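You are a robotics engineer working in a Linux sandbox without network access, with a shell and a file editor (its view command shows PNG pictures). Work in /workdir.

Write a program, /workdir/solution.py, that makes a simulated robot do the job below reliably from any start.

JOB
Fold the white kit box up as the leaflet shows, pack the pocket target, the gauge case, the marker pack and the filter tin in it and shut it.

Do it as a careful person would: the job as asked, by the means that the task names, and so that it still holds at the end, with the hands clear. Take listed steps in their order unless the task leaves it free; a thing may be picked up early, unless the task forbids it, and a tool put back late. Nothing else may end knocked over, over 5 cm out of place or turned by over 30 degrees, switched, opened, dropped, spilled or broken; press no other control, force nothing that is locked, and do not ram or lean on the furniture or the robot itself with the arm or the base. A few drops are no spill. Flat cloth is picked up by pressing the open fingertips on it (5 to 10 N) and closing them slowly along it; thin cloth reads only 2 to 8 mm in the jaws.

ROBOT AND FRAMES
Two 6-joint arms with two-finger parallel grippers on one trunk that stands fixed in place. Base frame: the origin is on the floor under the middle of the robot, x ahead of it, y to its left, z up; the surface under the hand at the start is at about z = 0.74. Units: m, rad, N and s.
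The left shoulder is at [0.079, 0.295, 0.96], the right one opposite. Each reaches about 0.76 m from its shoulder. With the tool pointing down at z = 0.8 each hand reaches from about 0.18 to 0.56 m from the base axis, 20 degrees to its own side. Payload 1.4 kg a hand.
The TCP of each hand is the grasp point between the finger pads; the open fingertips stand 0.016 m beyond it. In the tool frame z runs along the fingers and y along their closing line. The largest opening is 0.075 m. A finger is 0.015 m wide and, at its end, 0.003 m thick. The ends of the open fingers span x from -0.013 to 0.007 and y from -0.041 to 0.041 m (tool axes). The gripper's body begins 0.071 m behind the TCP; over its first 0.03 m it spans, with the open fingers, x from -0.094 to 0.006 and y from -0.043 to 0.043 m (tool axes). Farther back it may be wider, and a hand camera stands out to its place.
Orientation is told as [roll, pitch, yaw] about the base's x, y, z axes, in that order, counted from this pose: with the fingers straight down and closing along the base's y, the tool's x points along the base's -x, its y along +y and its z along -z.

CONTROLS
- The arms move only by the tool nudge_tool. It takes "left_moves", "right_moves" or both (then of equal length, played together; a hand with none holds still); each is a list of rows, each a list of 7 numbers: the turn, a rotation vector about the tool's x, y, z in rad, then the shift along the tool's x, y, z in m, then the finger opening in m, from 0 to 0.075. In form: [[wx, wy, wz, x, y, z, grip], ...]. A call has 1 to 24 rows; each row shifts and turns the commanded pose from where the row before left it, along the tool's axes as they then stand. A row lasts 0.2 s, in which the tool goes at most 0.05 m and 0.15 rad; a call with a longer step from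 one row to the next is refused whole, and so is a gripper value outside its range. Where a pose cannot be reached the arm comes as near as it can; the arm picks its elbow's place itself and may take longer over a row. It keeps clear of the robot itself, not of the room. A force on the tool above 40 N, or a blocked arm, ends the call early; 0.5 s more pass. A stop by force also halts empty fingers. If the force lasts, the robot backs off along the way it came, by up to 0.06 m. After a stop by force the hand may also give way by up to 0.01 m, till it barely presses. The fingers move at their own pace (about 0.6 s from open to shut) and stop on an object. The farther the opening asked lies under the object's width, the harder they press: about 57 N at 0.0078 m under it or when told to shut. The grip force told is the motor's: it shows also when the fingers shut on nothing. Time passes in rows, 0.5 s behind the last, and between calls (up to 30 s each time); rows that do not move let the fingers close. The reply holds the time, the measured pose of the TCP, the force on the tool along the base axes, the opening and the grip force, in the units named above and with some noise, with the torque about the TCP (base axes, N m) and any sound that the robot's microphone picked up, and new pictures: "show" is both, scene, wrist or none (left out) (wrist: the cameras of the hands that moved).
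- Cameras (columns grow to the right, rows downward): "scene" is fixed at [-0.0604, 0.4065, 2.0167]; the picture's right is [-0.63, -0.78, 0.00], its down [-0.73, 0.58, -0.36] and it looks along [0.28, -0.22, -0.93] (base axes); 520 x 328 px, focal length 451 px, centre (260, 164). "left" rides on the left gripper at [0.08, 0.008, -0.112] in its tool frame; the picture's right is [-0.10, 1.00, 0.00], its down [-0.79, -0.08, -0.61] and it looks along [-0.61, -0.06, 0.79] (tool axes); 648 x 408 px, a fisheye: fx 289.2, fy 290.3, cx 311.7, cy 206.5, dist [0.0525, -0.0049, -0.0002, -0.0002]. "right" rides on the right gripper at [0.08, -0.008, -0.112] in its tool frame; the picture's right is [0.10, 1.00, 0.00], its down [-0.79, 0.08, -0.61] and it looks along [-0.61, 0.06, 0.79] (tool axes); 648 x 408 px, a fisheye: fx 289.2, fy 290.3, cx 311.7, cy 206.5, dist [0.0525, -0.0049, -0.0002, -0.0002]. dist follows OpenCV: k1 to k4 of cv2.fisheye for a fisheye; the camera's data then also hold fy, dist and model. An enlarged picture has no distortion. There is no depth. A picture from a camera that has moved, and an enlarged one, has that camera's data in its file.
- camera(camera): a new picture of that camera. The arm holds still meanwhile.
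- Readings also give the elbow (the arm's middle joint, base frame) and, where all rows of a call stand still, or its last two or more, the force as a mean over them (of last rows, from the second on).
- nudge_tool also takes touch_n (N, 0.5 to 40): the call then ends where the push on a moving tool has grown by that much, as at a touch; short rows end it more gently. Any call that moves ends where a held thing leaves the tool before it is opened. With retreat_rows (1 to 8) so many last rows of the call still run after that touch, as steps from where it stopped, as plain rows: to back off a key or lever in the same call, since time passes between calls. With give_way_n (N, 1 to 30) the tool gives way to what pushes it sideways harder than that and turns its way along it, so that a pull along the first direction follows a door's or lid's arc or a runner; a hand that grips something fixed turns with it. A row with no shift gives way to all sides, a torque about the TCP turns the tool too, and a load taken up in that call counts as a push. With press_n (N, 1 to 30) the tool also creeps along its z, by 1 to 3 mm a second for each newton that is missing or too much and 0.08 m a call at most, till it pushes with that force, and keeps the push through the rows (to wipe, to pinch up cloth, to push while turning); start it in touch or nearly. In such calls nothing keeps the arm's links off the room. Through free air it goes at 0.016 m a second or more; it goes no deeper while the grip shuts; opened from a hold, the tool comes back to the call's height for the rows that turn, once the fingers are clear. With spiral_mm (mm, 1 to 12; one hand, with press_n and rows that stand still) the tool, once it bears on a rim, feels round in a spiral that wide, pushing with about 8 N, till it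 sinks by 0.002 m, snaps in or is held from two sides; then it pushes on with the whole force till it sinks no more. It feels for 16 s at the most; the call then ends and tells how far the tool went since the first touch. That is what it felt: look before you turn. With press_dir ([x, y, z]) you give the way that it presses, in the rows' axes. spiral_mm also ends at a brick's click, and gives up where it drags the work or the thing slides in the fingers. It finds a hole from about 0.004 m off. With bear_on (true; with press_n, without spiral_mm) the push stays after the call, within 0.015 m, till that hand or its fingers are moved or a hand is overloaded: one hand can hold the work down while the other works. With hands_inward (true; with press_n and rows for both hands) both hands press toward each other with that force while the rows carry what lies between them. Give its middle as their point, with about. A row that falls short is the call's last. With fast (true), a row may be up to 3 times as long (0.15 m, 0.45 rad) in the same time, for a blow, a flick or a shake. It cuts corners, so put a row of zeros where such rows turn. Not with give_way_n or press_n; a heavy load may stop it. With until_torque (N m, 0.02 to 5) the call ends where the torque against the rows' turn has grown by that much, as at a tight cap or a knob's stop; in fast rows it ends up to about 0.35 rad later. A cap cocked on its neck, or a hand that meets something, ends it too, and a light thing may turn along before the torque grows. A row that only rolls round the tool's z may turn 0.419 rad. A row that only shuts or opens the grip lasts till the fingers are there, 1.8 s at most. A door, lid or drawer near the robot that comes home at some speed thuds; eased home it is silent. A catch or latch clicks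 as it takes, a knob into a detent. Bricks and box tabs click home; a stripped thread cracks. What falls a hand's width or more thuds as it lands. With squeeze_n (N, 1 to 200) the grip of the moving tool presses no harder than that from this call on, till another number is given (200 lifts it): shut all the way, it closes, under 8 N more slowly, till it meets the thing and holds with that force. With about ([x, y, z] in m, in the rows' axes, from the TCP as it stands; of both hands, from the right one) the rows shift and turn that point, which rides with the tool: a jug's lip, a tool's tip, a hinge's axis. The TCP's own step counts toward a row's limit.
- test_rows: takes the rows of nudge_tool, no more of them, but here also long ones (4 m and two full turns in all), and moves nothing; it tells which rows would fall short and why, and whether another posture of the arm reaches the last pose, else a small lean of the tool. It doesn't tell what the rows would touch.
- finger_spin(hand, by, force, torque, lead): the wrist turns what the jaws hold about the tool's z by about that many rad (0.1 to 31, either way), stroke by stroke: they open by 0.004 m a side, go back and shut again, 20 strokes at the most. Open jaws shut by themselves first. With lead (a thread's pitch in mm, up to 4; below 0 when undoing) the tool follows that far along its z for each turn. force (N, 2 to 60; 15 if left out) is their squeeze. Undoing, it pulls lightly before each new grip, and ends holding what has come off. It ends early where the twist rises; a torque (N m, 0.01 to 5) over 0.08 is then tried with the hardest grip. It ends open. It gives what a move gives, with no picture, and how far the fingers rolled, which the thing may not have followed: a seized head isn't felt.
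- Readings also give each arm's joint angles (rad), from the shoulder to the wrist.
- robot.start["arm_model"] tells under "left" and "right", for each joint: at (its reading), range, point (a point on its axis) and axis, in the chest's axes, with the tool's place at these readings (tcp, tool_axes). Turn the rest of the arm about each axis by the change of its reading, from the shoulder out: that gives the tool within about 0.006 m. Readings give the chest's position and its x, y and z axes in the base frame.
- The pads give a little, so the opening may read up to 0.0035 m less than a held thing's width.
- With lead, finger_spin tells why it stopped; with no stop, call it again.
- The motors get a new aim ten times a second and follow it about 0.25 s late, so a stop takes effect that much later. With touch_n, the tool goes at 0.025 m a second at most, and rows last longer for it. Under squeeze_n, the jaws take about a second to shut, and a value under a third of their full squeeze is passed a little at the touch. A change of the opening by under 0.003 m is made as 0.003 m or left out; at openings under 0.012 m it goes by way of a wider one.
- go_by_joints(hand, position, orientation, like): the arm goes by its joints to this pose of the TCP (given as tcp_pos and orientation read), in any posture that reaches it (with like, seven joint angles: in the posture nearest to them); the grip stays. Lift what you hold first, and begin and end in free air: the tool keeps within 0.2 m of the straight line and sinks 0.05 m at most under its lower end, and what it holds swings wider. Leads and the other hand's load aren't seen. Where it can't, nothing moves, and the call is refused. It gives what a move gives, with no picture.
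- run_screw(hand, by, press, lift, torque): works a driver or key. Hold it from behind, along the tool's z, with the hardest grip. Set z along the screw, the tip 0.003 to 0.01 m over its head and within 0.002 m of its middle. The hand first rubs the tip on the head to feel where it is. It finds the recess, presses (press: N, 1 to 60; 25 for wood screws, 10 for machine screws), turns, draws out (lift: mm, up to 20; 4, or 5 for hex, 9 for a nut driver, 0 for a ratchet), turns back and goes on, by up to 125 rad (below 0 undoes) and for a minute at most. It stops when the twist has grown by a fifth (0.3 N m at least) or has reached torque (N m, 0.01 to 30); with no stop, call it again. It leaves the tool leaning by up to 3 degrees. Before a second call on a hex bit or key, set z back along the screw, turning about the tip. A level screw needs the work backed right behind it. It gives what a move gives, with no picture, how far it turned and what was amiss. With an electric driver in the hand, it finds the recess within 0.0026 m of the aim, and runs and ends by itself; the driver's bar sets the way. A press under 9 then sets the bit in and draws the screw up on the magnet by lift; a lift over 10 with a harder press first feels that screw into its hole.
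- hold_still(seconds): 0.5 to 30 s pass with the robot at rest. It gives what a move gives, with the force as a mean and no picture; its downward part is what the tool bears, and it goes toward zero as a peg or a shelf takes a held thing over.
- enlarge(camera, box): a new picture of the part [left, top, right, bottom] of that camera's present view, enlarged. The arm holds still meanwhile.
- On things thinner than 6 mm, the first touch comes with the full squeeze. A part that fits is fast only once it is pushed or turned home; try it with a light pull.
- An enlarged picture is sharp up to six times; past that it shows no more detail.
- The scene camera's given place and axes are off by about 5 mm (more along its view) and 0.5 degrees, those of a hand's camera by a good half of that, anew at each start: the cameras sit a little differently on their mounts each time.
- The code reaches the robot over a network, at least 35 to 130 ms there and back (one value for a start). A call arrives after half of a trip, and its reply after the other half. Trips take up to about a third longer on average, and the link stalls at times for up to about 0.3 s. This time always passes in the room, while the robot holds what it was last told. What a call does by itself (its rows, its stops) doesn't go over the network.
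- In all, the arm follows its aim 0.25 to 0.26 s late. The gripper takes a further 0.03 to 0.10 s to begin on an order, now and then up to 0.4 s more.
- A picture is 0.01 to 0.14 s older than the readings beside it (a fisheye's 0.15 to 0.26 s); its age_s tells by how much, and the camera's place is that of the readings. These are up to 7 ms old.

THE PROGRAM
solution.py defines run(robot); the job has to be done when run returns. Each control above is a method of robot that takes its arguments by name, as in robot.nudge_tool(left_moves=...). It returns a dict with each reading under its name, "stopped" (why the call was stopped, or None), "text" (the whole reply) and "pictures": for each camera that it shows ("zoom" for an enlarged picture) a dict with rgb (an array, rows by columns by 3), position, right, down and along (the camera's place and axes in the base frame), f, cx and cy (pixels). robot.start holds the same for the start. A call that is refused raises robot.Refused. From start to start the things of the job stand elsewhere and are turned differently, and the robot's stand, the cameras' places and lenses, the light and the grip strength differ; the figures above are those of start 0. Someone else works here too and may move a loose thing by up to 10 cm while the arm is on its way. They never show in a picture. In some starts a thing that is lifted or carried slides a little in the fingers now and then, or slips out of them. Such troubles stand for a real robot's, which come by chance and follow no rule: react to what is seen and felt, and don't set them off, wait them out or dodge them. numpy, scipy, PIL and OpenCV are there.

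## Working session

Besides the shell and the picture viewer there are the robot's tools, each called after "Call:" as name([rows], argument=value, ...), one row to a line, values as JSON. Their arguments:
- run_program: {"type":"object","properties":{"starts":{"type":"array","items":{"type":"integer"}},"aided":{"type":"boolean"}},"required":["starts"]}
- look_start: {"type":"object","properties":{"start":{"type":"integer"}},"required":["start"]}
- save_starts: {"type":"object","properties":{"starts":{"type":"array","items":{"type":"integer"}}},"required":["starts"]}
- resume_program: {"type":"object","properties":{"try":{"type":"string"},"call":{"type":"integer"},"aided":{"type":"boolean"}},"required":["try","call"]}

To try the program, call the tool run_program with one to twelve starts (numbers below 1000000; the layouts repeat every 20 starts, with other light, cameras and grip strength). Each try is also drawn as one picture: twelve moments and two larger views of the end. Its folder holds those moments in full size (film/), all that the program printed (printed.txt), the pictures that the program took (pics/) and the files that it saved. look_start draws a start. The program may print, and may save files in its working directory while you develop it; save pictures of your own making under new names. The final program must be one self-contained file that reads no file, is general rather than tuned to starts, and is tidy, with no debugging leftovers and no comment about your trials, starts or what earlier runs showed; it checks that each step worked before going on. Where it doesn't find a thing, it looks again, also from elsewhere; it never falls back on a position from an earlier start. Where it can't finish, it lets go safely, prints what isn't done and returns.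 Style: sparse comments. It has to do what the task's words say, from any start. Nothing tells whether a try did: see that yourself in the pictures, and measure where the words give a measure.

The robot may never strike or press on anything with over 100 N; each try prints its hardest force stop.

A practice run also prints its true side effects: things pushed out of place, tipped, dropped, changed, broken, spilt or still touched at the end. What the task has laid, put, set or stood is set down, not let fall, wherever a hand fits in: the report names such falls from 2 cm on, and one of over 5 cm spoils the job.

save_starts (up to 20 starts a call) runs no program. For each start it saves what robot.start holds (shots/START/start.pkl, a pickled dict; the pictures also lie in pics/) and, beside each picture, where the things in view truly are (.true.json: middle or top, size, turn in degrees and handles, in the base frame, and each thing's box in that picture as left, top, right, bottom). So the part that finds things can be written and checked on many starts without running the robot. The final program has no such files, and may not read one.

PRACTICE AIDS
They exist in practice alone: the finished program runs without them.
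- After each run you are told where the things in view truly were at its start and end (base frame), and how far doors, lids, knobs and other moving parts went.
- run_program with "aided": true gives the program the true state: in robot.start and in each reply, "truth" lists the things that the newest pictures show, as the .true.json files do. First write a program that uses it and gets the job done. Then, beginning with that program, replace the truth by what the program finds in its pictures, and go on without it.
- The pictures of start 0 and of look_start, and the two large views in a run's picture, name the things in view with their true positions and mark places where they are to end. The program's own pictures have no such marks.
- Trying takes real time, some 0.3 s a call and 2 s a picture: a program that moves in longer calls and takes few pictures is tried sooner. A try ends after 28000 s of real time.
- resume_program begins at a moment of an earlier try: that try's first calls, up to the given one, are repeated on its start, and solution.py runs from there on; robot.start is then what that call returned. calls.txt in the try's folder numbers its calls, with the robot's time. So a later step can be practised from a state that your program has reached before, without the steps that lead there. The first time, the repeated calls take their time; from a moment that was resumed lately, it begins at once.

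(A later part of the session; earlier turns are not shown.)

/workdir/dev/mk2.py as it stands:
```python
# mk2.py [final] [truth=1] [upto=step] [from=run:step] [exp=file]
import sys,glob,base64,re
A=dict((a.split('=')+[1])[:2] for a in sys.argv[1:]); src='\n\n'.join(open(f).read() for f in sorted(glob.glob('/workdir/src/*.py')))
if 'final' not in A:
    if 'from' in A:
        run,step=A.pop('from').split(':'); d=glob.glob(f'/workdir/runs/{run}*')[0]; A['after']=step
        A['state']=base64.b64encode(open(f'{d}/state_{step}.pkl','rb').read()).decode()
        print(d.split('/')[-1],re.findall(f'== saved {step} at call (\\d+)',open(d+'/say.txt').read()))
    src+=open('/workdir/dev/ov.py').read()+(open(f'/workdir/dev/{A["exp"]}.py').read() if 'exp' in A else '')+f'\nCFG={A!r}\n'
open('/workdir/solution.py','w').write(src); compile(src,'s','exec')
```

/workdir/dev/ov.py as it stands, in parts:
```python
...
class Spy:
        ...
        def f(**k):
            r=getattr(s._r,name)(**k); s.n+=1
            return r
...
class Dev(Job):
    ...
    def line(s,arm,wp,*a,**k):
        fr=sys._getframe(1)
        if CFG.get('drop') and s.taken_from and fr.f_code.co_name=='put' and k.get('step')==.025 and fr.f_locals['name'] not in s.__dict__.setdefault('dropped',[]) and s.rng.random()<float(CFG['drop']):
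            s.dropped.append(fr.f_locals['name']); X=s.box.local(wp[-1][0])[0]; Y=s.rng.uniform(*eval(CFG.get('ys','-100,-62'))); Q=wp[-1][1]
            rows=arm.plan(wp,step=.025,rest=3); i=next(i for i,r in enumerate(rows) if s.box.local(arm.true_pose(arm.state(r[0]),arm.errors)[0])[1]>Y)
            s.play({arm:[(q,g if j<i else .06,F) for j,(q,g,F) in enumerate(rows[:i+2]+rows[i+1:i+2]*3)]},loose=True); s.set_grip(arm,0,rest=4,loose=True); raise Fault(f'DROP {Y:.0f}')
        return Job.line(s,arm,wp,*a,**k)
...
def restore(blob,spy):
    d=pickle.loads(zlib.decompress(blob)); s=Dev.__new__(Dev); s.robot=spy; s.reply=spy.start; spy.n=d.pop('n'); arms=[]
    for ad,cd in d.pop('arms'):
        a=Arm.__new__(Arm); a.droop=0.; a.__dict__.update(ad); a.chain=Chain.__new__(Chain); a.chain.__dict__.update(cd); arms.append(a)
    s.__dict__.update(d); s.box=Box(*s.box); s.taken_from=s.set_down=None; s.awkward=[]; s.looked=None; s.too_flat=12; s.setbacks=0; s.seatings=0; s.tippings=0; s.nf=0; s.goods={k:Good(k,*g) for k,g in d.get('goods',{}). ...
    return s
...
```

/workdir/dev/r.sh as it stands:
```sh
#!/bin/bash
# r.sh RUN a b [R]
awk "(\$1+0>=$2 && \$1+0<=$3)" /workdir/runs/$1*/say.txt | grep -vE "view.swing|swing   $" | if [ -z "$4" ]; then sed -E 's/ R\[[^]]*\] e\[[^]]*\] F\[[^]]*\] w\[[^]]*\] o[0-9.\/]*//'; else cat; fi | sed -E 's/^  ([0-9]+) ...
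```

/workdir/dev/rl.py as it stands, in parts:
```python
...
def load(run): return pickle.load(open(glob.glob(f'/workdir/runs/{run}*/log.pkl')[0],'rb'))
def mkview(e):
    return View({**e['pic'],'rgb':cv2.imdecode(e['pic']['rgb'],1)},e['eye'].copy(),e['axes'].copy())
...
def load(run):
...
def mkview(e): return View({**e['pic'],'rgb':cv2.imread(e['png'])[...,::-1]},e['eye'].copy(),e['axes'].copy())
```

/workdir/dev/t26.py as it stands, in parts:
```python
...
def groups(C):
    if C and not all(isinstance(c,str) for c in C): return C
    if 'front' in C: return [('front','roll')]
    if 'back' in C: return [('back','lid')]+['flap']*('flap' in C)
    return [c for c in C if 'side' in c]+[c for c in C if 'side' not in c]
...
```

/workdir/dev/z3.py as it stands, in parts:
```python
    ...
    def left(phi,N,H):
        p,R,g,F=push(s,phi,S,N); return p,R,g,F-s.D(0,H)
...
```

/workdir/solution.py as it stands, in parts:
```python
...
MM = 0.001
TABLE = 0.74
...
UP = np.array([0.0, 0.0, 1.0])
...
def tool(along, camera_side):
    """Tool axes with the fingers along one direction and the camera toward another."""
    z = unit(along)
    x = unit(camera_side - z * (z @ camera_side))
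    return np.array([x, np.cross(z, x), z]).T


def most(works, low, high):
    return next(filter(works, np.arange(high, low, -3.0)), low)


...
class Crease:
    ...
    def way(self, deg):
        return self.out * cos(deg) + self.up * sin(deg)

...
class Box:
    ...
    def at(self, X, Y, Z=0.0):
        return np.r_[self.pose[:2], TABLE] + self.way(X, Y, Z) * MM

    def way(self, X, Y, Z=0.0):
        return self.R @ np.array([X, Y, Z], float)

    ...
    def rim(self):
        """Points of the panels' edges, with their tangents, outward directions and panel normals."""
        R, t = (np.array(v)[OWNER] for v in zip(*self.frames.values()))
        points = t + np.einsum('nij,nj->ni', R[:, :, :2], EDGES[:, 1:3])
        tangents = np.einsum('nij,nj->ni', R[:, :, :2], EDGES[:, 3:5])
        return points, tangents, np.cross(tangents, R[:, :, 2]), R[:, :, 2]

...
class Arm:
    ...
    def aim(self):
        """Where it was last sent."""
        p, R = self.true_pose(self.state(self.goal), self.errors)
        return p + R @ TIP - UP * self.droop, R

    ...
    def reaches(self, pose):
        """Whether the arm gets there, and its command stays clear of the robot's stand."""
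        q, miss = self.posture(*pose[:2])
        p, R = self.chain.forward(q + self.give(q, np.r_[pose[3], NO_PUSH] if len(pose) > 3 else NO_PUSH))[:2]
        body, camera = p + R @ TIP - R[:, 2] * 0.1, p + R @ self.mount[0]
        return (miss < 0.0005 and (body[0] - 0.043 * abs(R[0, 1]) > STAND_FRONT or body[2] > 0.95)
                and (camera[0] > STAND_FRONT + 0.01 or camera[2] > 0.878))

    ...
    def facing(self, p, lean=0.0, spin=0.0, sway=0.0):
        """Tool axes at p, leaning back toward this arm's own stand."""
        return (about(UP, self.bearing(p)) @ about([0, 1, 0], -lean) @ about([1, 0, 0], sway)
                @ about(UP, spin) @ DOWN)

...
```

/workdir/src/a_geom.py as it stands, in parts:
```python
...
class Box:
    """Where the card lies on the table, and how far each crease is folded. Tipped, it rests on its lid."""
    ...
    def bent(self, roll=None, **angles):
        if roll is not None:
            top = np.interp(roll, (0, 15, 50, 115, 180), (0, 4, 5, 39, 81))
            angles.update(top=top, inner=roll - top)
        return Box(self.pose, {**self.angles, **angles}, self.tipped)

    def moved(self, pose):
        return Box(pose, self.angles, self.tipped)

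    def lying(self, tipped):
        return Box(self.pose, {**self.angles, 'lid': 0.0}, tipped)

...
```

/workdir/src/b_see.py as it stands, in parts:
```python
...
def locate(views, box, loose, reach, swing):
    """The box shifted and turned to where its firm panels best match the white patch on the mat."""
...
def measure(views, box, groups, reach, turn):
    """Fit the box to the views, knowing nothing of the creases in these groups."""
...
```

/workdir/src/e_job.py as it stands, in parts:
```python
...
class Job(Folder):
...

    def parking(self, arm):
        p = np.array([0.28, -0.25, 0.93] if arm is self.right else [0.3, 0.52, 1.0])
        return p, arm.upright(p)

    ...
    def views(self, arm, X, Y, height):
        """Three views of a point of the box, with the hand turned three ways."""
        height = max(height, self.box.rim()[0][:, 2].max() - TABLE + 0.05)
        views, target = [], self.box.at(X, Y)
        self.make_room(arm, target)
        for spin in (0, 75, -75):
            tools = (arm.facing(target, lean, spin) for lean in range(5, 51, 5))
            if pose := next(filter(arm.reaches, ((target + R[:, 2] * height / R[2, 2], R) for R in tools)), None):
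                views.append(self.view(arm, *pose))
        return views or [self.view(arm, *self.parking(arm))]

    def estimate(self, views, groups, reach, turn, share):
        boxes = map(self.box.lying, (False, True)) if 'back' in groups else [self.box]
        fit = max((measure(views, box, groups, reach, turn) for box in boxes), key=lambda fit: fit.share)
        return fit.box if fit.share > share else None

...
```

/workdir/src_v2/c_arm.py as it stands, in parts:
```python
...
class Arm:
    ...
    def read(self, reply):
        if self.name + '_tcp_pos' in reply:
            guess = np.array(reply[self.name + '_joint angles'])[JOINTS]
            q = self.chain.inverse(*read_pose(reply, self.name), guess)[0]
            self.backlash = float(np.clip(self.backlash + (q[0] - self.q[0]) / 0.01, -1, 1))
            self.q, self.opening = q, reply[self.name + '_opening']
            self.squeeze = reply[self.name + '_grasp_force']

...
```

```bash
cd /workdir; for d in runs/134_*; do echo "## $d"; sed -n '/saved turn_round/,$p' $d/say.txt | grep -E "KIND|WEAK|FORCED|FAULT|END|NOT FOUND|== saved (back|lid|shut)|tip_over.*BOX|look.*(back_wall|on_base)" | sed -E 's/ R\[[^]]*\] e\[[^]]*\] F\[[^]]*\] w\[[^]]*\] o[0-9.\/]*//; s/ L\[.*o[0-9.]+\/[0-9]+//; s/top-[0-9]+ inner\+[0-9]+//' | cut -c1-130; done
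```

```text
## runs/134_start300
KIND 2
WEAK LIFT 80
look 327 back_wall._back [375 62 -1]  back=28 flap=24 4.5s ERR [0 1 -0] front+3
== saved back_wall at call 329 t=847
  335 tuck.tip_over BOX[371 70 -1]t26 back=27  
  336 tuck.tip_over BOX[371 62 -1] lid=-2  
  366 tuck.tip_over BOX[371 77 -2]t34 back=34  
look 456 lid_creases.on_base [383 56 -2]  back=38 6.8s ERR [2 -0 -0] 
== saved lid_creases at call 458 t=1180
== saved shut at call 558 t=1412
END ok back=38 bearL=90 lid=95 bearR=90 wingL=94 sideL=90 wingR=96 sideR=90 flap=85 front=90 top=80 inner=99 fearL=90 fearR=90
## runs/134_start301
KIND 1
WEAK LIFT 39
FAULT 286 back_wall forced ['_back', 'back', 'raise_back', '_lift']
== saved back_wall at call 321 t=839
  327 tuck.tip_over BOX[385 87 2]t34 lid=-1 back=34  
look 418 lid_creases.on_base [392 69 4]  back=39 1.9s ERR [2 1 -0]  sideL+3
== saved lid_creases at call 420 t=1090
== saved shut at call 516 t=1312
END ok back=39 bearR=90 lid=94 flap=85 wingR=96 sideR=90 bearL=90 wingL=90 sideL=90 front=89 top=86 fearR=90 inner=94 fearL=90
## runs/134_start302
KIND 0
== saved back_wall at call 333 t=865
  339 tuck.tip_over BOX[400 83 -1]t34 back=34  
  432 tuck.tip_over BOX[409 80 -4]t34 lid=-0 back=34  
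look 483 lid_creases.on_base [413 60 -5]  back=39 2.0s ERR [1 0 0] 
== saved lid_creases at call 485 t=1255
== saved shut at call 579 t=1474
END ok bearR=90 sideR=90 wingR=93 back=39 fearR=90 lid=95 front=89 top=86 flap=85 bearL=90 inner=94 sideL=90 fearL=90 wingL=97
## runs/134_start303
KIND 3
== saved back_wall at call 311 t=796
  317 tuck.tip_over BOX[396 82 1]t34 back=34  
FAULT 339 lid_creases stopped in row 6 (left hand): the arm was blocked (hand on something outside); the commanded pose is now the
FORCED FETCH
  448 tuck.tip_over BOX[426 80 1]t34 back=34  
look 486 lid_creases.on_base [423 65 1]  back=39 2.3s ERR [3 -0 0] 
look 489 on_base.fetch [423 63 1]   3.4s ERR [2 -2 0] 
look 501 lid_creases.on_base [390 74 0]   1.6s ERR [3 -1 0] 
== saved lid_creases at call 503 t=1268
== saved shut at call 600 t=1488
END ok bearR=90 sideR=90 wingR=95 back=90 flap=85 lid=94 fearR=90 bearL=89 front=90 top=82 inner=97 sideL=90 fearL=90 wingL=94
## runs/134_start305
KIND 2
WEAK LIFT 78
look 328 back_wall._back [389 63 -0]  back=27 flap=26 5.0s ERR [-1 1 0] 
== saved back_wall at call 330 t=849
  336 tuck.tip_over BOX[394 78 0]t25  
  337 tuck.tip_over BOX[395 69 0] back=25  
  367 tuck.tip_over BOX[395 85 -1]t34 back=34  
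look 469 lid_creases.on_base [386 60 0]  back=37 1.7s ERR [-0 1 -0] 
== saved lid_creases at call 471 t=1203
== saved shut at call 569 t=1424
END ok wingR=95 bearR=90 lid=95 back=90 sideR=90 flap=85 wingL=94 bearL=90 fearR=90 front=90 top=79 inner=100 sideL=90 fearL=90
## runs/134_start306
KIND 0
== saved back_wall at call 324 t=827
  330 tuck.tip_over BOX[403 80 0]t34 back=34  
look 433 lid_creases.on_base [402 51 -4]  back=38 1.9s ERR [2 -0 -0] 
look 436 on_base.fetch [400 49 -4]   1.0s ERR [0 -2 -0] 
look 448 lid_creases.on_base [411 72 0]   1.9s ERR [2 0 1] 
== saved lid_creases at call 450 t=1138
== saved shut at call 555 t=1381
END ok wingR=95 lid=95 bearR=90 flap=85 back=88 wingL=92 sideR=90 bearL=90 sideL=90 fearR=90 front=90 top=81 inner=98 fearL=90
## runs/134_start308
KIND 0
== saved back_wall at call 323 t=822
  329 tuck.tip_over BOX[387 91 1]t34 back=34  
look 429 lid_creases.on_base [391 60 0]  back=37 1.8s ERR [-2 -1 0] 
== saved lid_creases at call 431 t=1093
== saved shut at call 524 t=1305
END ok bearR=90 wingR=95 sideR=90 back=38 lid=94 flap=85 fearR=90 bearL=90 wingL=93 front=89 sideL=90 top=86 inner=93 fearL=90
## runs/134_start311
KIND 0
== saved back_wall at call 311 t=804
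  317 tuck.tip_over BOX[375 83 0]t34 back=34  
  395 tuck.tip_over BOX[375 91 -4]t34 back=34  
look 448 lid_creases.on_base [398 73 -3]  back=40 1.5s ERR [1 -1 -0] 
== saved lid_creases at call 450 t=1155
FAULT 502 pack stopped in row 9 (right hand): the held thing left the tool; the commanded pose is now the measured one ['put', 'li
== saved shut at call 568 t=1423
END ok wingR=96 bearR=90 flap=85 lid=94 back=90 sideR=90 wingL=94 bearL=90 fearR=90 front=89 top=87 inner=92 sideL=90 fearL=90
## runs/134_start312
KIND 0
== saved back_wall at call 285 t=741
  291 tuck.tip_over BOX[386 97 0]t34 back=34  
look 367 lid_creases.on_base [387 83 -3]  back=38 1.7s ERR [0 -1 -1] 
== saved lid_creases at call 369 t=957
== saved shut at call 467 t=1192
END ok bearR=87 back=90 wingR=94 lid=95 sideR=90 flap=85 wingL=95 bearL=90 sideL=90 front=90 top=82 fearR=90 inner=97 fearL=90
## runs/134_start315
KIND 3
== saved back_wall at call 338 t=853
  344 tuck.tip_over BOX[370 76 -2]t34 back=34  
look 384 _tuck.tuck NOT FOUND
look 387 _tuck.tuck NOT FOUND
look 390 _tuck.tuck NOT FOUND
END FAILED 390 Unfinished('the box is not to be seen') ['lid_creases', 'repeat', 'repeat', '_tuck', 'tuck']
## runs/134_start317
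KIND 0
== saved back_wall at call 310 t=792
  316 tuck.tip_over BOX[403 81 0]t34 back=34  
look 428 lid_creases.on_base [382 63 2]  back=38 1.8s ERR [0 -1 -0] 
== saved lid_creases at call 430 t=1097
== saved shut at call 530 t=1330
END ok sideR=90 bearR=90 fearR=90 back=88 wingR=96 front=89 top=85 lid=95 inner=94 sideL=90 flap=85 fearL=90 bearL=90 wingL=94
## runs/134_start319
KIND 2
WEAK LIFT 79
look 348 back_wall._back [386 63 1]  back=28 flap=24 7.3s ERR [-0 0 0] 
== saved back_wall at call 350 t=908
  356 tuck.tip_over BOX[391 79 1]t26 back=26  
  357 tuck.tip_over BOX[391 70 1]  
  387 tuck.tip_over BOX[391 87 1]t34 back=34  
  453 tuck.tip_over BOX[382 81 7]t34 back=34  
look 555 lid_creases.on_base [415 68 -1]  back=40 1.9s ERR [1 -2 -1] 
== saved lid_creases at call 557 t=1442
== saved shut at call 660 t=1690
END ok bearR=86 wingR=96 back=90 lid=94 flap=85 sideR=90 wingL=95 bearL=90 fearR=90 front=89 top=84 inner=96 fearL=90 sideL=90
```

```bash
cd /workdir; dev/r.sh 134_start315 344 392 | cut -c1-140;  grep -E "^look" runs/134_start315/say.txt | tail -8 | cut -c1-120; for a in "302 398 433" "311 366 396" "319 425 454" "303 420 449"; do set -- $a; echo "## $1"; awk -v a=$2 -v b=$3 '{n=($1=="look"||$1=="FAULT")?$2:$1} n+0>=a&&n+0<=b' runs/134_start$1/say.txt | grep -vE "view.swing|swing +$" | grep -E "BOX|look|back=|FAULT" | sed -E 's/^  ([0-9]+) [a-z_]+\./\1 /; s/ e\[[^]]*\] F\[[^]]*\] w\[[^]]*\]//; s/ERR.*//' | cut -c1-120; done
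```

```text
344 tip_over L[-1 250 4] e[-1 0 -1] F[0 0 -1] w[0 0 0] o0.0/38 BOX[370 76 -2]t34 back=34  
345 tip_over L[-1 250 82] e[-1 0 -2] F[0 0 1] w[0 0 0] o0.0/37   
350 swing L[98 238 71] e[1 -2 -1] F[0 0 0] w[0 0 0] o65.1/0   
351 lever L[99 239 4] e[-1 -1 -2] F[0 0 1] w[0 0 0] o65.1/0   
352 lever L[94 239 0] e[-6 -1 -2] F[-3 0 -23] w[0 1 0] o64.6/0   
353 lever L[93 240 0] e[-3 0 -1] F[-4 0 -24] w[0 1 0] o58.7/14   
354 lever L[83 239 13] e[-8 -1 -3] F[-2 0 -13] w[0 1 0] o41.9/0 wingR=8  
355 lever L[74 238 8] e[-8 -1 -5] F[-3 0 -10] w[1 1 0] o16.3/0   
356 lever L[93 239 19] e[6 0 4] F[-1 0 -1] w[0 -1 0] o51.3/0   
357 lever L[84 240 84] e[-3 1 -1] F[0 0 0] w[0 1 0] o51.3/0   
362 swing L[95 239 70] e[-2 -1 -1] F[0 0 0] w[0 0 0] o65.1/0   
363 lever L[99 239 3] e[-1 -1 -2] F[0 0 0] w[0 0 0] o65.1/0   
364 lever L[92 240 -3] e[-8 0 -5] F[-4 0 -24] w[0 1 -1] o64.6/0   
365 lever L[93 241 1] e[-4 1 -1] F[-4 0 -24] w[0 0 -1] o58.9/16   
366 lever L[87 240 12] e[-5 0 -1] F[-2 0 -15] w[1 1 0] o48.8/4 wingR=42  
367 lever L[82 241 8] e[-5 1 -4] F[-3 0 -9] w[1 1 0] o20.7/0 BOX[367 73 0]t33 wingR=19  
368 lever L[101 241 18] e[9 1 4] F[-3 1 1] w[0 -2 0] o58.4/0   
369 lever L[89 240 81] e[-3 0 -3] F[0 0 1] w[0 1 0] o58.4/0   
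374 swing L[114 239 54] e[-3 -1 -2] F[0 0 0] w[0 1 0] o46.5/0   
375 take L[107 240 7] e[-2 0 -1] F[0 0 2] w[0 0 0] o46.5/0   
377 take L[115 242 11] e[5 2 5] F[0 -1 -4] w[1 -1 0] o18.2/0 wingR=16  
378 take L[94 242 21] e[7 2 -5] F[0 0 1] w[1 -2 0] o0.0/45 BOX[352 66 5]t29 wingR=15  
379 let_go L[88 241 25] e[1 1 -2] F[0 0 2] w[0 -1 0] o49.7/0 BOX[353 56 13]t28  
380 let_go L[86 240 76] e[-1 0 -1] F[0 0 0] w[0 0 0] o49.7/0 BOX[356 46 15]t1  

look 336 _back.back [385 65 -1]  back=40 5.2s ERR [1 -1 -0] top-7 inner+8
look 341 _tuck.tuck [386 65 -1]   2.2s ERR [2 -2 -0] front+3 top-7 inner+8
look 348 _tuck.tuck [384 67 -1] TIPPED back=34 1.7s ERR [1 -0 -0] top-7 inner+8
look 360 _tuck.tuck [385 66 -1] TIPPED wingR=8 5.2s ERR [-0 -1 -0] top-7 inner+8
look 372 _tuck.tuck [382 65 1] TIPPED wingR=20 2.8s ERR [1 -1 -0] top-7 inner+8
look 384 _tuck.tuck NOT FOUND
look 387 _tuck.tuck NOT FOUND
look 390 _tuck.tuck NOT FOUND
## 302
399 flatten L[-60 227 11] o10.9/3 BOX[404 79 -2]t32 wingL=131  
400 flatten L[-62 227 6] o18.0/0 BOX[402 75 -5]t32 wingL=99  
401 flatten L[-78 227 30] o33.0/0 BOX[410 68 -4]t23 wingL=70  
402 flatten L[-85 228 71] o33.0/0 BOX[409 66 -3]t8 lid=-2  
look 405 _tuck.tuck [413 65 -4]  back=29 flap=9 wingL=71 2.9s 
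417 wait BOX[409 68 -4]t1  
418 lift_lid L[2 229 190] o2.0/59 flap=6 back=52  
419 leave_flap L[2 229 190] o50.4/0 flap=10 back=46  
420 leave_flap L[-22 244 218] o50.4/0 back=42  
424 rise R[-27 -105 122] o0.0/46 BOX[408 64 -4]  
look 429 _tuck.tuck [414 63 -5]  back=40 4.6s 
432 tip_over L[-2 249 3] o0.0/45 BOX[409 80 -4]t34 lid=-0 back=34  
## 311
look 368 _tuck.tuck [385 75 -4]  back=30 wingL=24 5.5s 
382 leave_flap L[-1 227 189] o50.2/0 BOX[375 76 -4] flap=10 back=47  
383 leave_flap L[-20 244 219] o50.2/0 back=42  
look 392 _tuck.tuck [387 77 -4]  back=41 4.5s 
395 tip_over L[-1 248 3] o0.0/33 BOX[375 91 -4]t34 back=34  
## 319
look 426 _tuck.tuck [378 58 7]  back=30 wingR=37 1.8s 
439 lift_lid L[1 226 190] o2.0/61 BOX[384 68 8] flap=5 lid=1  
443 swing L[-18 467 258] o50.0/0 back=41  
445 rise R[-26 -102 121] o0.0/46 BOX[383 66 7]  
look 450 _tuck.tuck [379 59 7]  back=41 2.9s 
453 tip_over L[-0 249 4] o0.0/46 BOX[382 81 7]t34 back=34  
## 303
look 421 _tuck.tuck [418 66 1]  flap=32 2.8s 
433 wait BOX[426 66 1]t1  
438 swing L[-106 458 259] o49.9/0 back=42  
440 rise R[-26 -103 122] o0.0/40 BOX[426 64 1]  
look 445 _tuck.tuck [419 67 1]  back=41 4.8s 
448 tip_over L[-1 249 3] o0.0/36 BOX[426 80 1]t34 back=34  
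```

View /workdir/runs/134_start315/film.png

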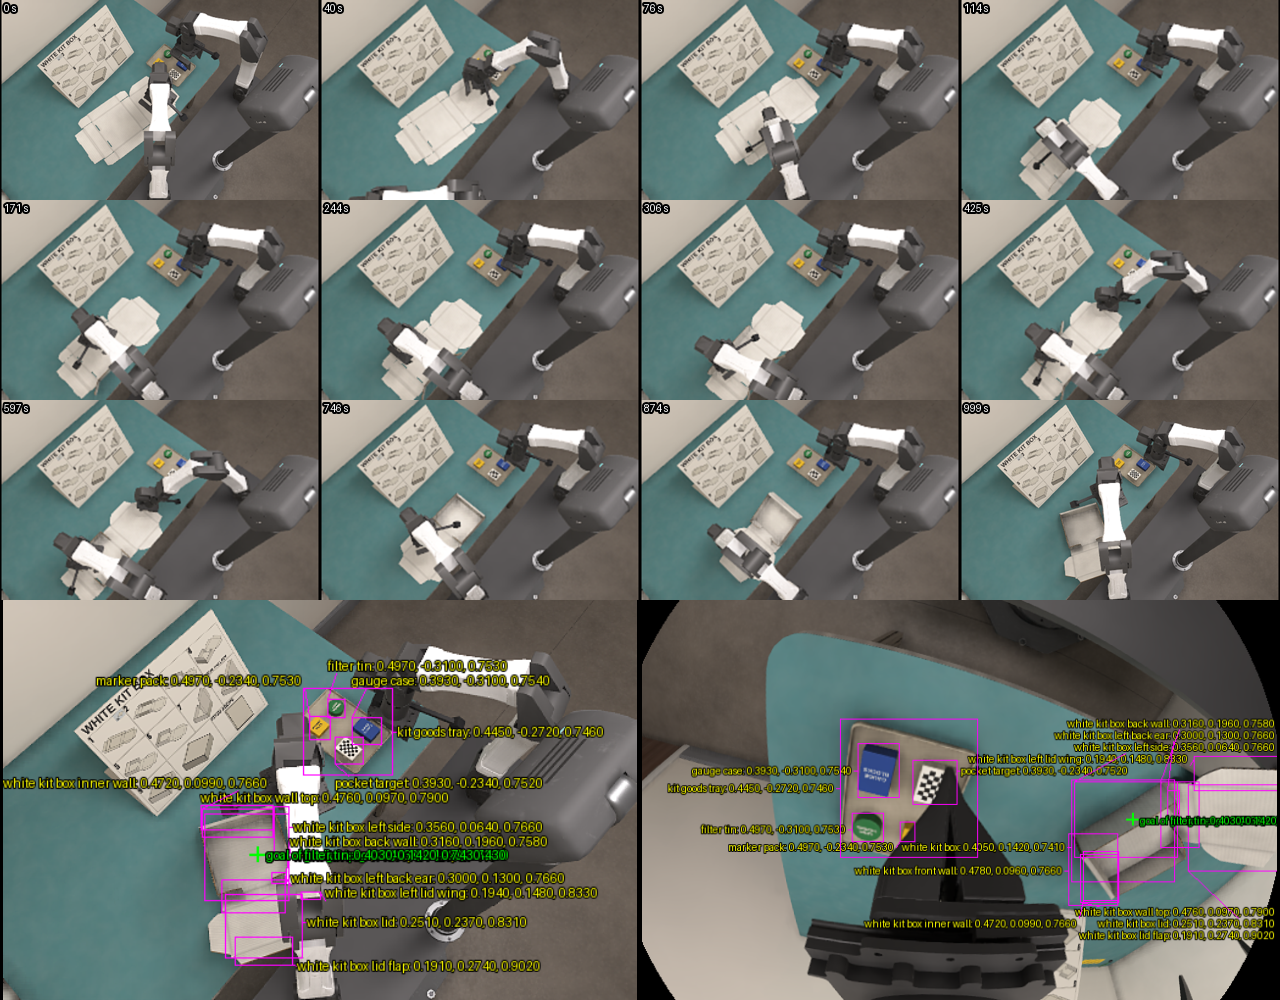

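```bash
cd /workdir; for a in "311 356 369" "319 408 427" "303 408 422" "302 396 406"; do set -- $a; echo "## $1"; awk -v a=$2 -v b=$3 '{n=($1=="look"||$1=="FAULT")?$2:$1} n+0>=a&&n+0<=b' runs/134_start$1/say.txt | grep -vE "swing +$" | sed -E 's/^  ([0-9]+) [a-z_]+\./\1 /; s/ F\[[^]]*\] w\[[^]]*\]//; s/top-[0-9]+ inner\+[0-9]+//' | cut -c1-120; done; awk '$1>=380' runs/134_start315/say.txt | grep -E "^  3[89]" | sed -E 's/ F\[[^]]*\] w\[[^]]*\]//' | cut -c1-130; cat dev/rl.py | head -30
```

```text
## 311
356 swing L[-16 240 184] e[0 0 -2] o74.9/0   
357 swing L[-15 240 185] e[1 -0 -1] o74.9/0   
358 swing L[-16 241 185] e[0 0 -1] o74.9/0   
look 358 _tuck.tuck [388 68 1] TIPPED wingL=17 2.4s ERR [-3 1 -0]  sideL+3
360 swing L[-117 231 55] e[0 1 -0] o45.9/0   
361 take L[-111 230 8] e[-1 -0 -1] o45.9/0   
362 take L[-113 230 6] e[-2 -0 0] o19.1/9 BOX[378 81 2]t33 wingL=10  
363 take L[-108 230 27] e[-21 -0 -0] o6.6/50 wingL=50  
364 let_go L[-93 228 26] e[-6 -2 -1] o50.5/0 BOX[379 74 1]t24 wingL=21  
365 let_go L[-87 227 76] e[-0 -3 -1] o50.5/0 BOX[374 72 -3]t3  
366 swing L[-16 240 186] e[0 0 -0] o74.9/0 BOX[374 72 -4] lid=-2 back=32  
367 swing L[-17 239 185] e[-0 -1 -1] o74.9/0   
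368 swing L[-16 240 186] e[1 0 -0] o74.9/0   
look 368 _tuck.tuck [385 75 -4]  back=30 wingL=24 5.5s ERR [-2 0 0] front+3 
## 319
408 lever L[91 239 -2] e[-5 -1 -3] o58.7/17   
409 lever L[86 239 9] e[-6 -1 -4] o44.0/1 BOX[388 84 2]t33 wingR=33  
410 lever L[87 240 9] e[1 1 -0] o34.5/14 BOX[386 83 3]t33 wingR=28  
411 lever L[98 239 15] e[7 0 4] o54.2/0 wingR=18  
412 lever L[89 240 80] e[-2 1 -2] o54.3/0   
413 swing L[-17 242 185] e[-1 2 -1] o75.0/0   
414 swing L[-17 239 185] e[-0 -1 -1] o75.0/0   
415 swing L[-16 241 185] e[-0 1 -1] o75.0/0   
look 415 _tuck.tuck [382 63 3] TIPPED wingR=18 5.4s ERR [-0 1 -0]  sideL+3
417 swing L[120 240 55] e[-1 -0 -1] o43.0/0   
418 take L[109 240 8] e[-1 -0 -1] o43.0/0   
419 take L[113 240 11] e[1 0 5] o16.5/8 wingR=28  
420 take L[99 239 29] e[12 -1 2] o6.6/18 wingR=70  
421 set_grip L[99 239 29] e[12 -1 2] o6.6/18   
422 let_go L[92 239 28] e[5 -1 1] o50.4/0 BOX[386 74 6]t24 wingR=36 lid=-1  
423 let_go L[86 239 77] e[-1 -1 -0] o50.4/0 BOX[387 67 6]t7 back=32  
424 swing L[-17 241 185] e[-1 0 -0] o75.0/0 BOX[384 66 8]  
425 swing L[-16 240 184] e[0 -1 -1] o75.0/0   
426 swing L[-15 241 185] e[1 1 -0] o75.0/0   
look 426 _tuck.tuck [378 58 7]  back=30 wingR=37 1.8s ERR [-1 -0 -1] front+4 
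## 303
408 swing L[-15 238 184] e[1 -2 -0] o74.9/0   
409 swing L[-16 238 183] e[-0 -2 -1] o74.9/0   
410 swing L[-17 240 183] e[-1 1 -1] o74.9/0   
look 410 _tuck.tuck [418 76 2] TIPPED flap=17 2.6s ERR [2 2 1] inner+3 sideL+3
412 swing L[-1 343 54] e[-1 -1 -2] o34.8/0   
413 take L[-1 324 11] e[-1 0 -1] o34.8/0   
414 take L[-0 326 8] e[-0 2 0] o13.0/9   
415 take L[1 307 29] e[1 10 4] o6.5/15 BOX[425 84 1]t33 flap=65  
416 set_grip L[1 307 29] e[1 10 4] o6.5/15   
417 let_go L[0 302 27] e[0 4 2] o49.9/0 BOX[425 73 1]t26 flap=32  
418 let_go L[-1 301 75] e[-1 4 -0] o49.9/0 BOX[425 66 1]t12 lid=-2  
419 swing L[-15 243 186] e[1 3 -0] o74.9/0 BOX[425 64 1]  
420 swing L[-16 239 185] e[-0 -1 -1] o74.9/0   
421 swing L[-16 241 186] e[0 1 -0] o74.9/0   
look 421 _tuck.tuck [418 66 1]  flap=32 2.8s ERR [2 -1 0] front+3 inner+3 sideL+3
## 302
396 take L[-114 228 10] e[-3 -2 3] o14.5/33 wingL=22  
397 take L[-84 228 31] e[3 -2 4] o2.0/59 BOX[403 81 0]t32 wingL=88 back=32  
398 flatten L[-65 228 25] e[4 -2 -1] o1.9/59 wingL=126  
399 flatten L[-60 227 11] e[1 -3 -7] o10.9/3 BOX[404 79 -2]t32 wingL=131  
400 flatten L[-62 227 6] e[-5 -3 -10] o18.0/0 BOX[402 75 -5]t32 wingL=99  
401 flatten L[-78 227 30] e[6 -3 -1] o33.0/0 BOX[410 68 -4]t23 wingL=70  
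402 flatten L[-85 228 71] e[-0 -2 -0] o33.0/0 BOX[409 66 -3]t8 lid=-2  
403 swing L[-17 239 183] e[-0 -1 -2] o75.0/0 BOX[408 66 -4]  
404 swing L[-16 238 184] e[-0 -2 -1] o75.0/0   
405 swing L[-17 240 184] e[-1 0 -1] o75.0/0   
look 405 _tuck.tuck [413 65 -4]  back=29 flap=9 wingL=71 2.9s ERR [-1 2 0] 
  380 take.let_go L[86 240 76] e[-1 -0 -1] o49.7/0 BOX[356 46 15]t1  
  381 view.swing   
  382 view.swing L[-7 244 186] e[9 3 1] o74.5/0 BOX[432 141 35]t28 wingR=22 back=41  
  383 view.swing L[-15 240 184] e[1 -0 -1] o74.5/1 BOX[398 142 61]t9 wingR=19 lid=2 back=58  
  384 view.swing L[-16 240 183] e[-0 0 -2] o74.5/0 BOX[405 142 58] lid=-0 back=44  
  385 view.swing L[-17 126 198] e[-1 -0 -2] o74.5/0   
  386 view.swing L[-16 124 199] e[1 -2 -1] o74.5/0   
  387 view.swing L[-16 126 199] e[0 -0 -1] o74.5/0 top=88  
  388 view.swing L[-37 28 258] e[-0 1 -2] o74.5/0   
  389 view.swing L[-19 12 257] e[-1 -1 -3] o74.5/0   
  390 view.swing L[-18 15 263] e[-0 1 3] o74.5/0   
import pickle,glob,sys,numpy as np,cv2
G={'__name__':'x'}
exec('\n\n'.join(open(f).read() for f in sorted(glob.glob('/workdir/src/*.py'))),G); globals().update({k:v for k,v in G.items() if k!='__name__'})
np.set_printoptions(suppress=True,linewidth=200,precision=2)
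def load(run): return pickle.load(open(glob.glob(f'/workdir/runs/{run}*/log.pkl')[0],'rb'))
def mkview(e):
    return View({**e['pic'],'rgb':cv2.imdecode(e['pic']['rgb'],1)},e['eye'].copy(),e['axes'].copy())
def draw(e,v,box,span=3):
    im=cv2.imdecode(e['pic']['rgb'],1)[...,::-1].copy()
    pts,own,g,st=v.edges(box,NAMES,span); off,clear=peaks(st,span); uv=v.pixels(pts)
    for p,o,c in zip(uv,off,clear): cv2.circle(im,tuple(int(round(x)) for x in p),1,(0,255,0) if c and abs(o)<1.5 else (255,0,0) if c else (0,0,255),-1)
    return im
def load(run):
    d=glob.glob(f'/workdir/runs/{run}*')[0]; L=pickle.load(open(d+'/log.pkl','rb')); V=[e for e in L if e['tag']=='view']
    P=sorted(p for p in glob.glob(d+'/pics/*.png') if not p.split('/')[-1].startswith('000'))
    import json
    pos=np.array([json.load(open(p[:-3]+'json')).get('position',[9,9,9]) for p in P])
    k=0
    for e in V:
        while np.abs(pos[k]-e['pic']['position']).max()>2e-4 or e['arm'] not in P[k]: k+=1
        e['png']=P[k]; k+=1
    return L
def mkview(e): return View({**e['pic'],'rgb':cv2.imread(e['png'])[...,::-1]},e['eye'].copy(),e['axes'].copy())
```

```bash
cd /workdir/dev; for r in 128 134; do echo $r $(for d in ../runs/${r}_*; do sed -n '/saved turn_round/,/saved \(lid_creases\)/p' $d/say.txt; done | awk '/take.let_go/{f++} /pinch.take/{t++} /lever/{l++} END{print "failed takes",f/2,"take calls",t,"lever calls",l}'); done
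cat > /tmp/w.py <<'E'
import sys; sys.path.insert(0,'/workdir/dev')
exec(open('/workdir/dev/rl.py').read())
for run,ns in (('134_start315',(384,387,390)),('132_start212',(337,340,343))):
    L=load(run)
    for e in L:
        if e['tag']=='look' and e['n'] in ns:
            V=[mkview(L[i]) for i in e['ids']]; groups,reach,turn,share=e['args']; T=e['T']
            print(run,e['n'],e['args'],'true',T['box']+T['boff'],T['ang']['back'])
            for tipped in (False,True):
                b=Box(*e['prior']).lying(tipped); f=measure(V,b,groups,reach,turn)
                print('   ',tipped,f.box.pose,round(f.box['back']),round(f.share,2),len(f.hit))
            for back in (0,36):
                b=Box(*e['prior']).lying(False).bent(back=back); p=locate(V,b,[groups[-1]],reach,turn); f=measure(V,b.moved(p.pose),groups,0.02,3)
                print('    whole',back,p.pose,f.box.pose,round(f.box['back']),round(f.share,2),len(f.hit))
E
time python3 /tmp/w.py
```

```text
128 failed takes 1 take calls 114 lever calls 382
134 failed takes 5 take calls 153 lever calls 493
134_start315 384 (('back', 'wingR'), 0.06, 12, 0.6) true [ 0.42  0.15 59.16] 43.7
    False [0.41 0.11 2.84] 67 0.07 607
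    True [ 0.35  0.02 11.6 ] 61 0.02 494
    whole 0 [ 0.4   0.12 13.13] [0.41 0.14 8.66] 67 0.02 647
    whole 36 [ 0.35  0.11 13.13] [ 0.36  0.13 13.61] 66 0.02 529
134_start315 387 (('back', 'wingR'), 0.2, 45, 0.5) true [ 0.42  0.15 59.16] 43.7
    False [  0.43   0.15 -31.26] 66 0.17 837
    True [ 0.58  0.02 49.56] 61 0.08 814
    whole 0 [ 0.42  0.16 46.13] [ 0.42  0.15 59.11] 43 0.87 670
    whole 36 [ 0.42  0.16 46.13] [ 0.42  0.15 59.11] 43 0.87 670
134_start315 390 (('back', 'wingR'), 0.5, 180, 0.35) true [ 0.42  0.15 59.16] 43.7
    False [  0.43   0.15 -31.17] 53 0.17 596
    True [ 0.84 -0.07 20.67] 65 0.12 627
    whole 0 [ 0.43  0.16 58.13] [ 0.42  0.15 59.18] 44 0.81 632
    whole 36 [ 0.43  0.16 58.13] [ 0.42  0.15 59.18] 44 0.81 632
132_start212 337 (('back lid', 'flap'), 0.06, 12, 0.6) true [ 0.45  0.02 13.49] 0.1
    False [  0.45   0.06 -13.6 ] 80 0.06 442
    True [ 0.34  0.13 -8.07] 69 0.04 536
    whole 0 [ 0.44  0.05 12.53] [ 0.44  0.02 13.68] 1 0.89 885
    whole 36 [ 0.44  0.05 12.53] [ 0.44  0.02 13.68] 1 0.89 885
132_start212 340 (('back lid', 'flap'), 0.2, 45, 0.5) true [ 0.45  0.02 13.49] 0.1
    False [  0.37   0.23 -41.2 ] 94 0.05 684
    True [  0.26   0.13 -46.43] 33 0.08 603
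    whole 0 [ 0.45  0.02 15.53] [ 0.44  0.02 13.65] 0 0.9 886
    whole 36 [  0.5   -0.01 -44.47] [  0.47  -0.   -50.02] 78 0.08 730
132_start212 343 (('back lid', 'flap'), 0.5, 180, 0.35) true [ 0.45  0.02 13.49] 0.1
    False [  0.69  -0.11 -30.98] 0 0.12 935
    True [   0.41    0.18 -166.23] 5 0.11 867
    whole 0 [ 0.46  0.01 15.53] [ 0.45  0.02 13.77] 1 0.89 962
    whole 36 [   0.46    0.05 -110.47] [   0.45    0.04 -102.25] 50 0.1 953
real	1m18.199s
user	1m18.167s
sys	0m0.080s
```

```bash
cd /workdir; python3 - <<'E'
def ed(f,*pairs):
    s=open(f).read()
    for a,b in pairs:
        assert s.count(a)==1,(f,a,s.count(a))
        s=s.replace(a,b)
    open(f,'w').write(s)
ed('src/e_job.py',
('''        height = max(height, self.box.rim()[0][:, 2].max() - TABLE + 0.05)
''','''        height = max(height, self.box.rim()[0][:, 2].max() - TABLE + 0.05, 0.22 * self.box.tipped)
        if self.box.tipped:  # it may have rocked back and brought its lid up round the fingers
            self.straight_up(arm, 200)
'''),
('''        boxes = map(self.box.lying, (False, True)) if 'back' in groups else [self.box]
        fit = max((measure(views, box, groups, reach, turn) for box in boxes), key=lambda fit: fit.share)
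''','''        boxes = [self.box.lying(False), self.box.lying(True)] if 'back' in groups else [self.box]
        fits = [measure(views, box, groups, reach, turn) for box in boxes]
        if reach > 0.1:  # the base alone looks alike from every side, so a wide search also goes by the whole card
            fits += [measure(views, locate(views, box, [], reach, turn), groups, 0.02, 3)
                     for box in boxes + [self.box.lying(False).bent(back=0)]]
        fit = max(fits, key=lambda fit: fit.share)
'''),
('''    def parking(self, arm):
''','''    def straight_up(self, arm, Z):
        p, R = arm.aim()
        Z = most(lambda Z: arm.reaches((np.r_[p[:2], TABLE + Z * MM], R)), 0, Z)
        if p[2] < TABLE + (Z - 20) * MM:
            self.line(arm, [(np.r_[p[:2], TABLE + Z * MM], R)], step=0.03, loose=True)

    def parking(self, arm):
'''))
E
cat > /tmp/reach.py <<'E'
import glob,sys,time
src='\n\n'.join(open(f).read() for f in sorted(glob.glob('/workdir/src/*.py')))+open('/workdir/dev/ov.py').read()
CFG={}
exec(src)
class S: start=None; n=0
for d in sorted(glob.glob('/workdir/runs/134_*'))[:3]:
    s=restore(open(d+'/state_back_wall.pkl','rb').read(),S()); box=s.box; out=[]
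    for X,Y,side in ((88,240,(0,-1)),(-88,230,(0,1)),(0,298,(-1,0)),(0,250,(-1,0))):
        p,R=box.at(X,Y,80),tool(-UP,box.way(*side)); t=time.time()
        out.append((most(lambda Z: s.left.reaches((np.r_[p[:2],TABLE+Z*MM],R)),0,200),round(time.time()-t,2)))
    t=box.at(0,240); n=0
    for spin in (0,75,-75):
        tools=(s.left.facing(t,lean,spin) for lean in range(5,51,5)); n+=any(map(s.left.reaches,((t+R[:,2]*.22/R[2,2],R) for R in tools)))
    print(out,n)
E
python3 /tmp/reach.py
cat > /tmp/w.py <<'E'
import sys; sys.path.insert(0,'/workdir/dev')
exec(open('/workdir/dev/rl.py').read())
class J: pass
for run,n in (('134_start315',387),('132_start212',340)):
    L=load(run)
    for e in L:
        if e['tag']=='look' and e['n']==n:
            j=J(); j.box=Box(*e['prior'],run[2]=='4'); b=Job.estimate(j,[mkview(L[i]) for i in e['ids']],*e['args']); print(run,b.pose,b.tipped,b['back'],e['T']['box'])
E
python3 /tmp/w.py; cd dev; python3 mk2.py final; python3 -m pyflakes ../solution.py; awk 'length>120' ../solution.py | wc -l; cp ../solution.py final_v3.py
```

```text
[(np.float64(200.0), 0.0), (np.float64(200.0), 0.0), (np.float64(200.0), 0.0), (np.float64(200.0), 0.0)] 3
[(np.float64(200.0), 0.0), (np.float64(200.0), 0.0), (np.float64(200.0), 0.0), (np.float64(200.0), 0.0)] 3
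[(np.float64(197.0), 0.0), (np.float64(200.0), 0.0), (np.float64(200.0), 0.0), (np.float64(200.0), 0.0)] 3
134_start315 [ 0.42  0.15 59.11] False 43.47579450882535 [ 0.41  0.14 58.  ]
132_start212 [ 0.44  0.02 13.65] False 0.451640905202178 [ 0.45  0.03 14.  ]
0
python3.13: No module named pyflakes
```

```bash
cd /workdir; cmp solution.py dev/final_v3.py && echo same; wc -l solution.py; ls runs | tail -5
```

```text
same
1886 solution.py
134_start311
134_start312
134_start315
134_start317
134_start319
```

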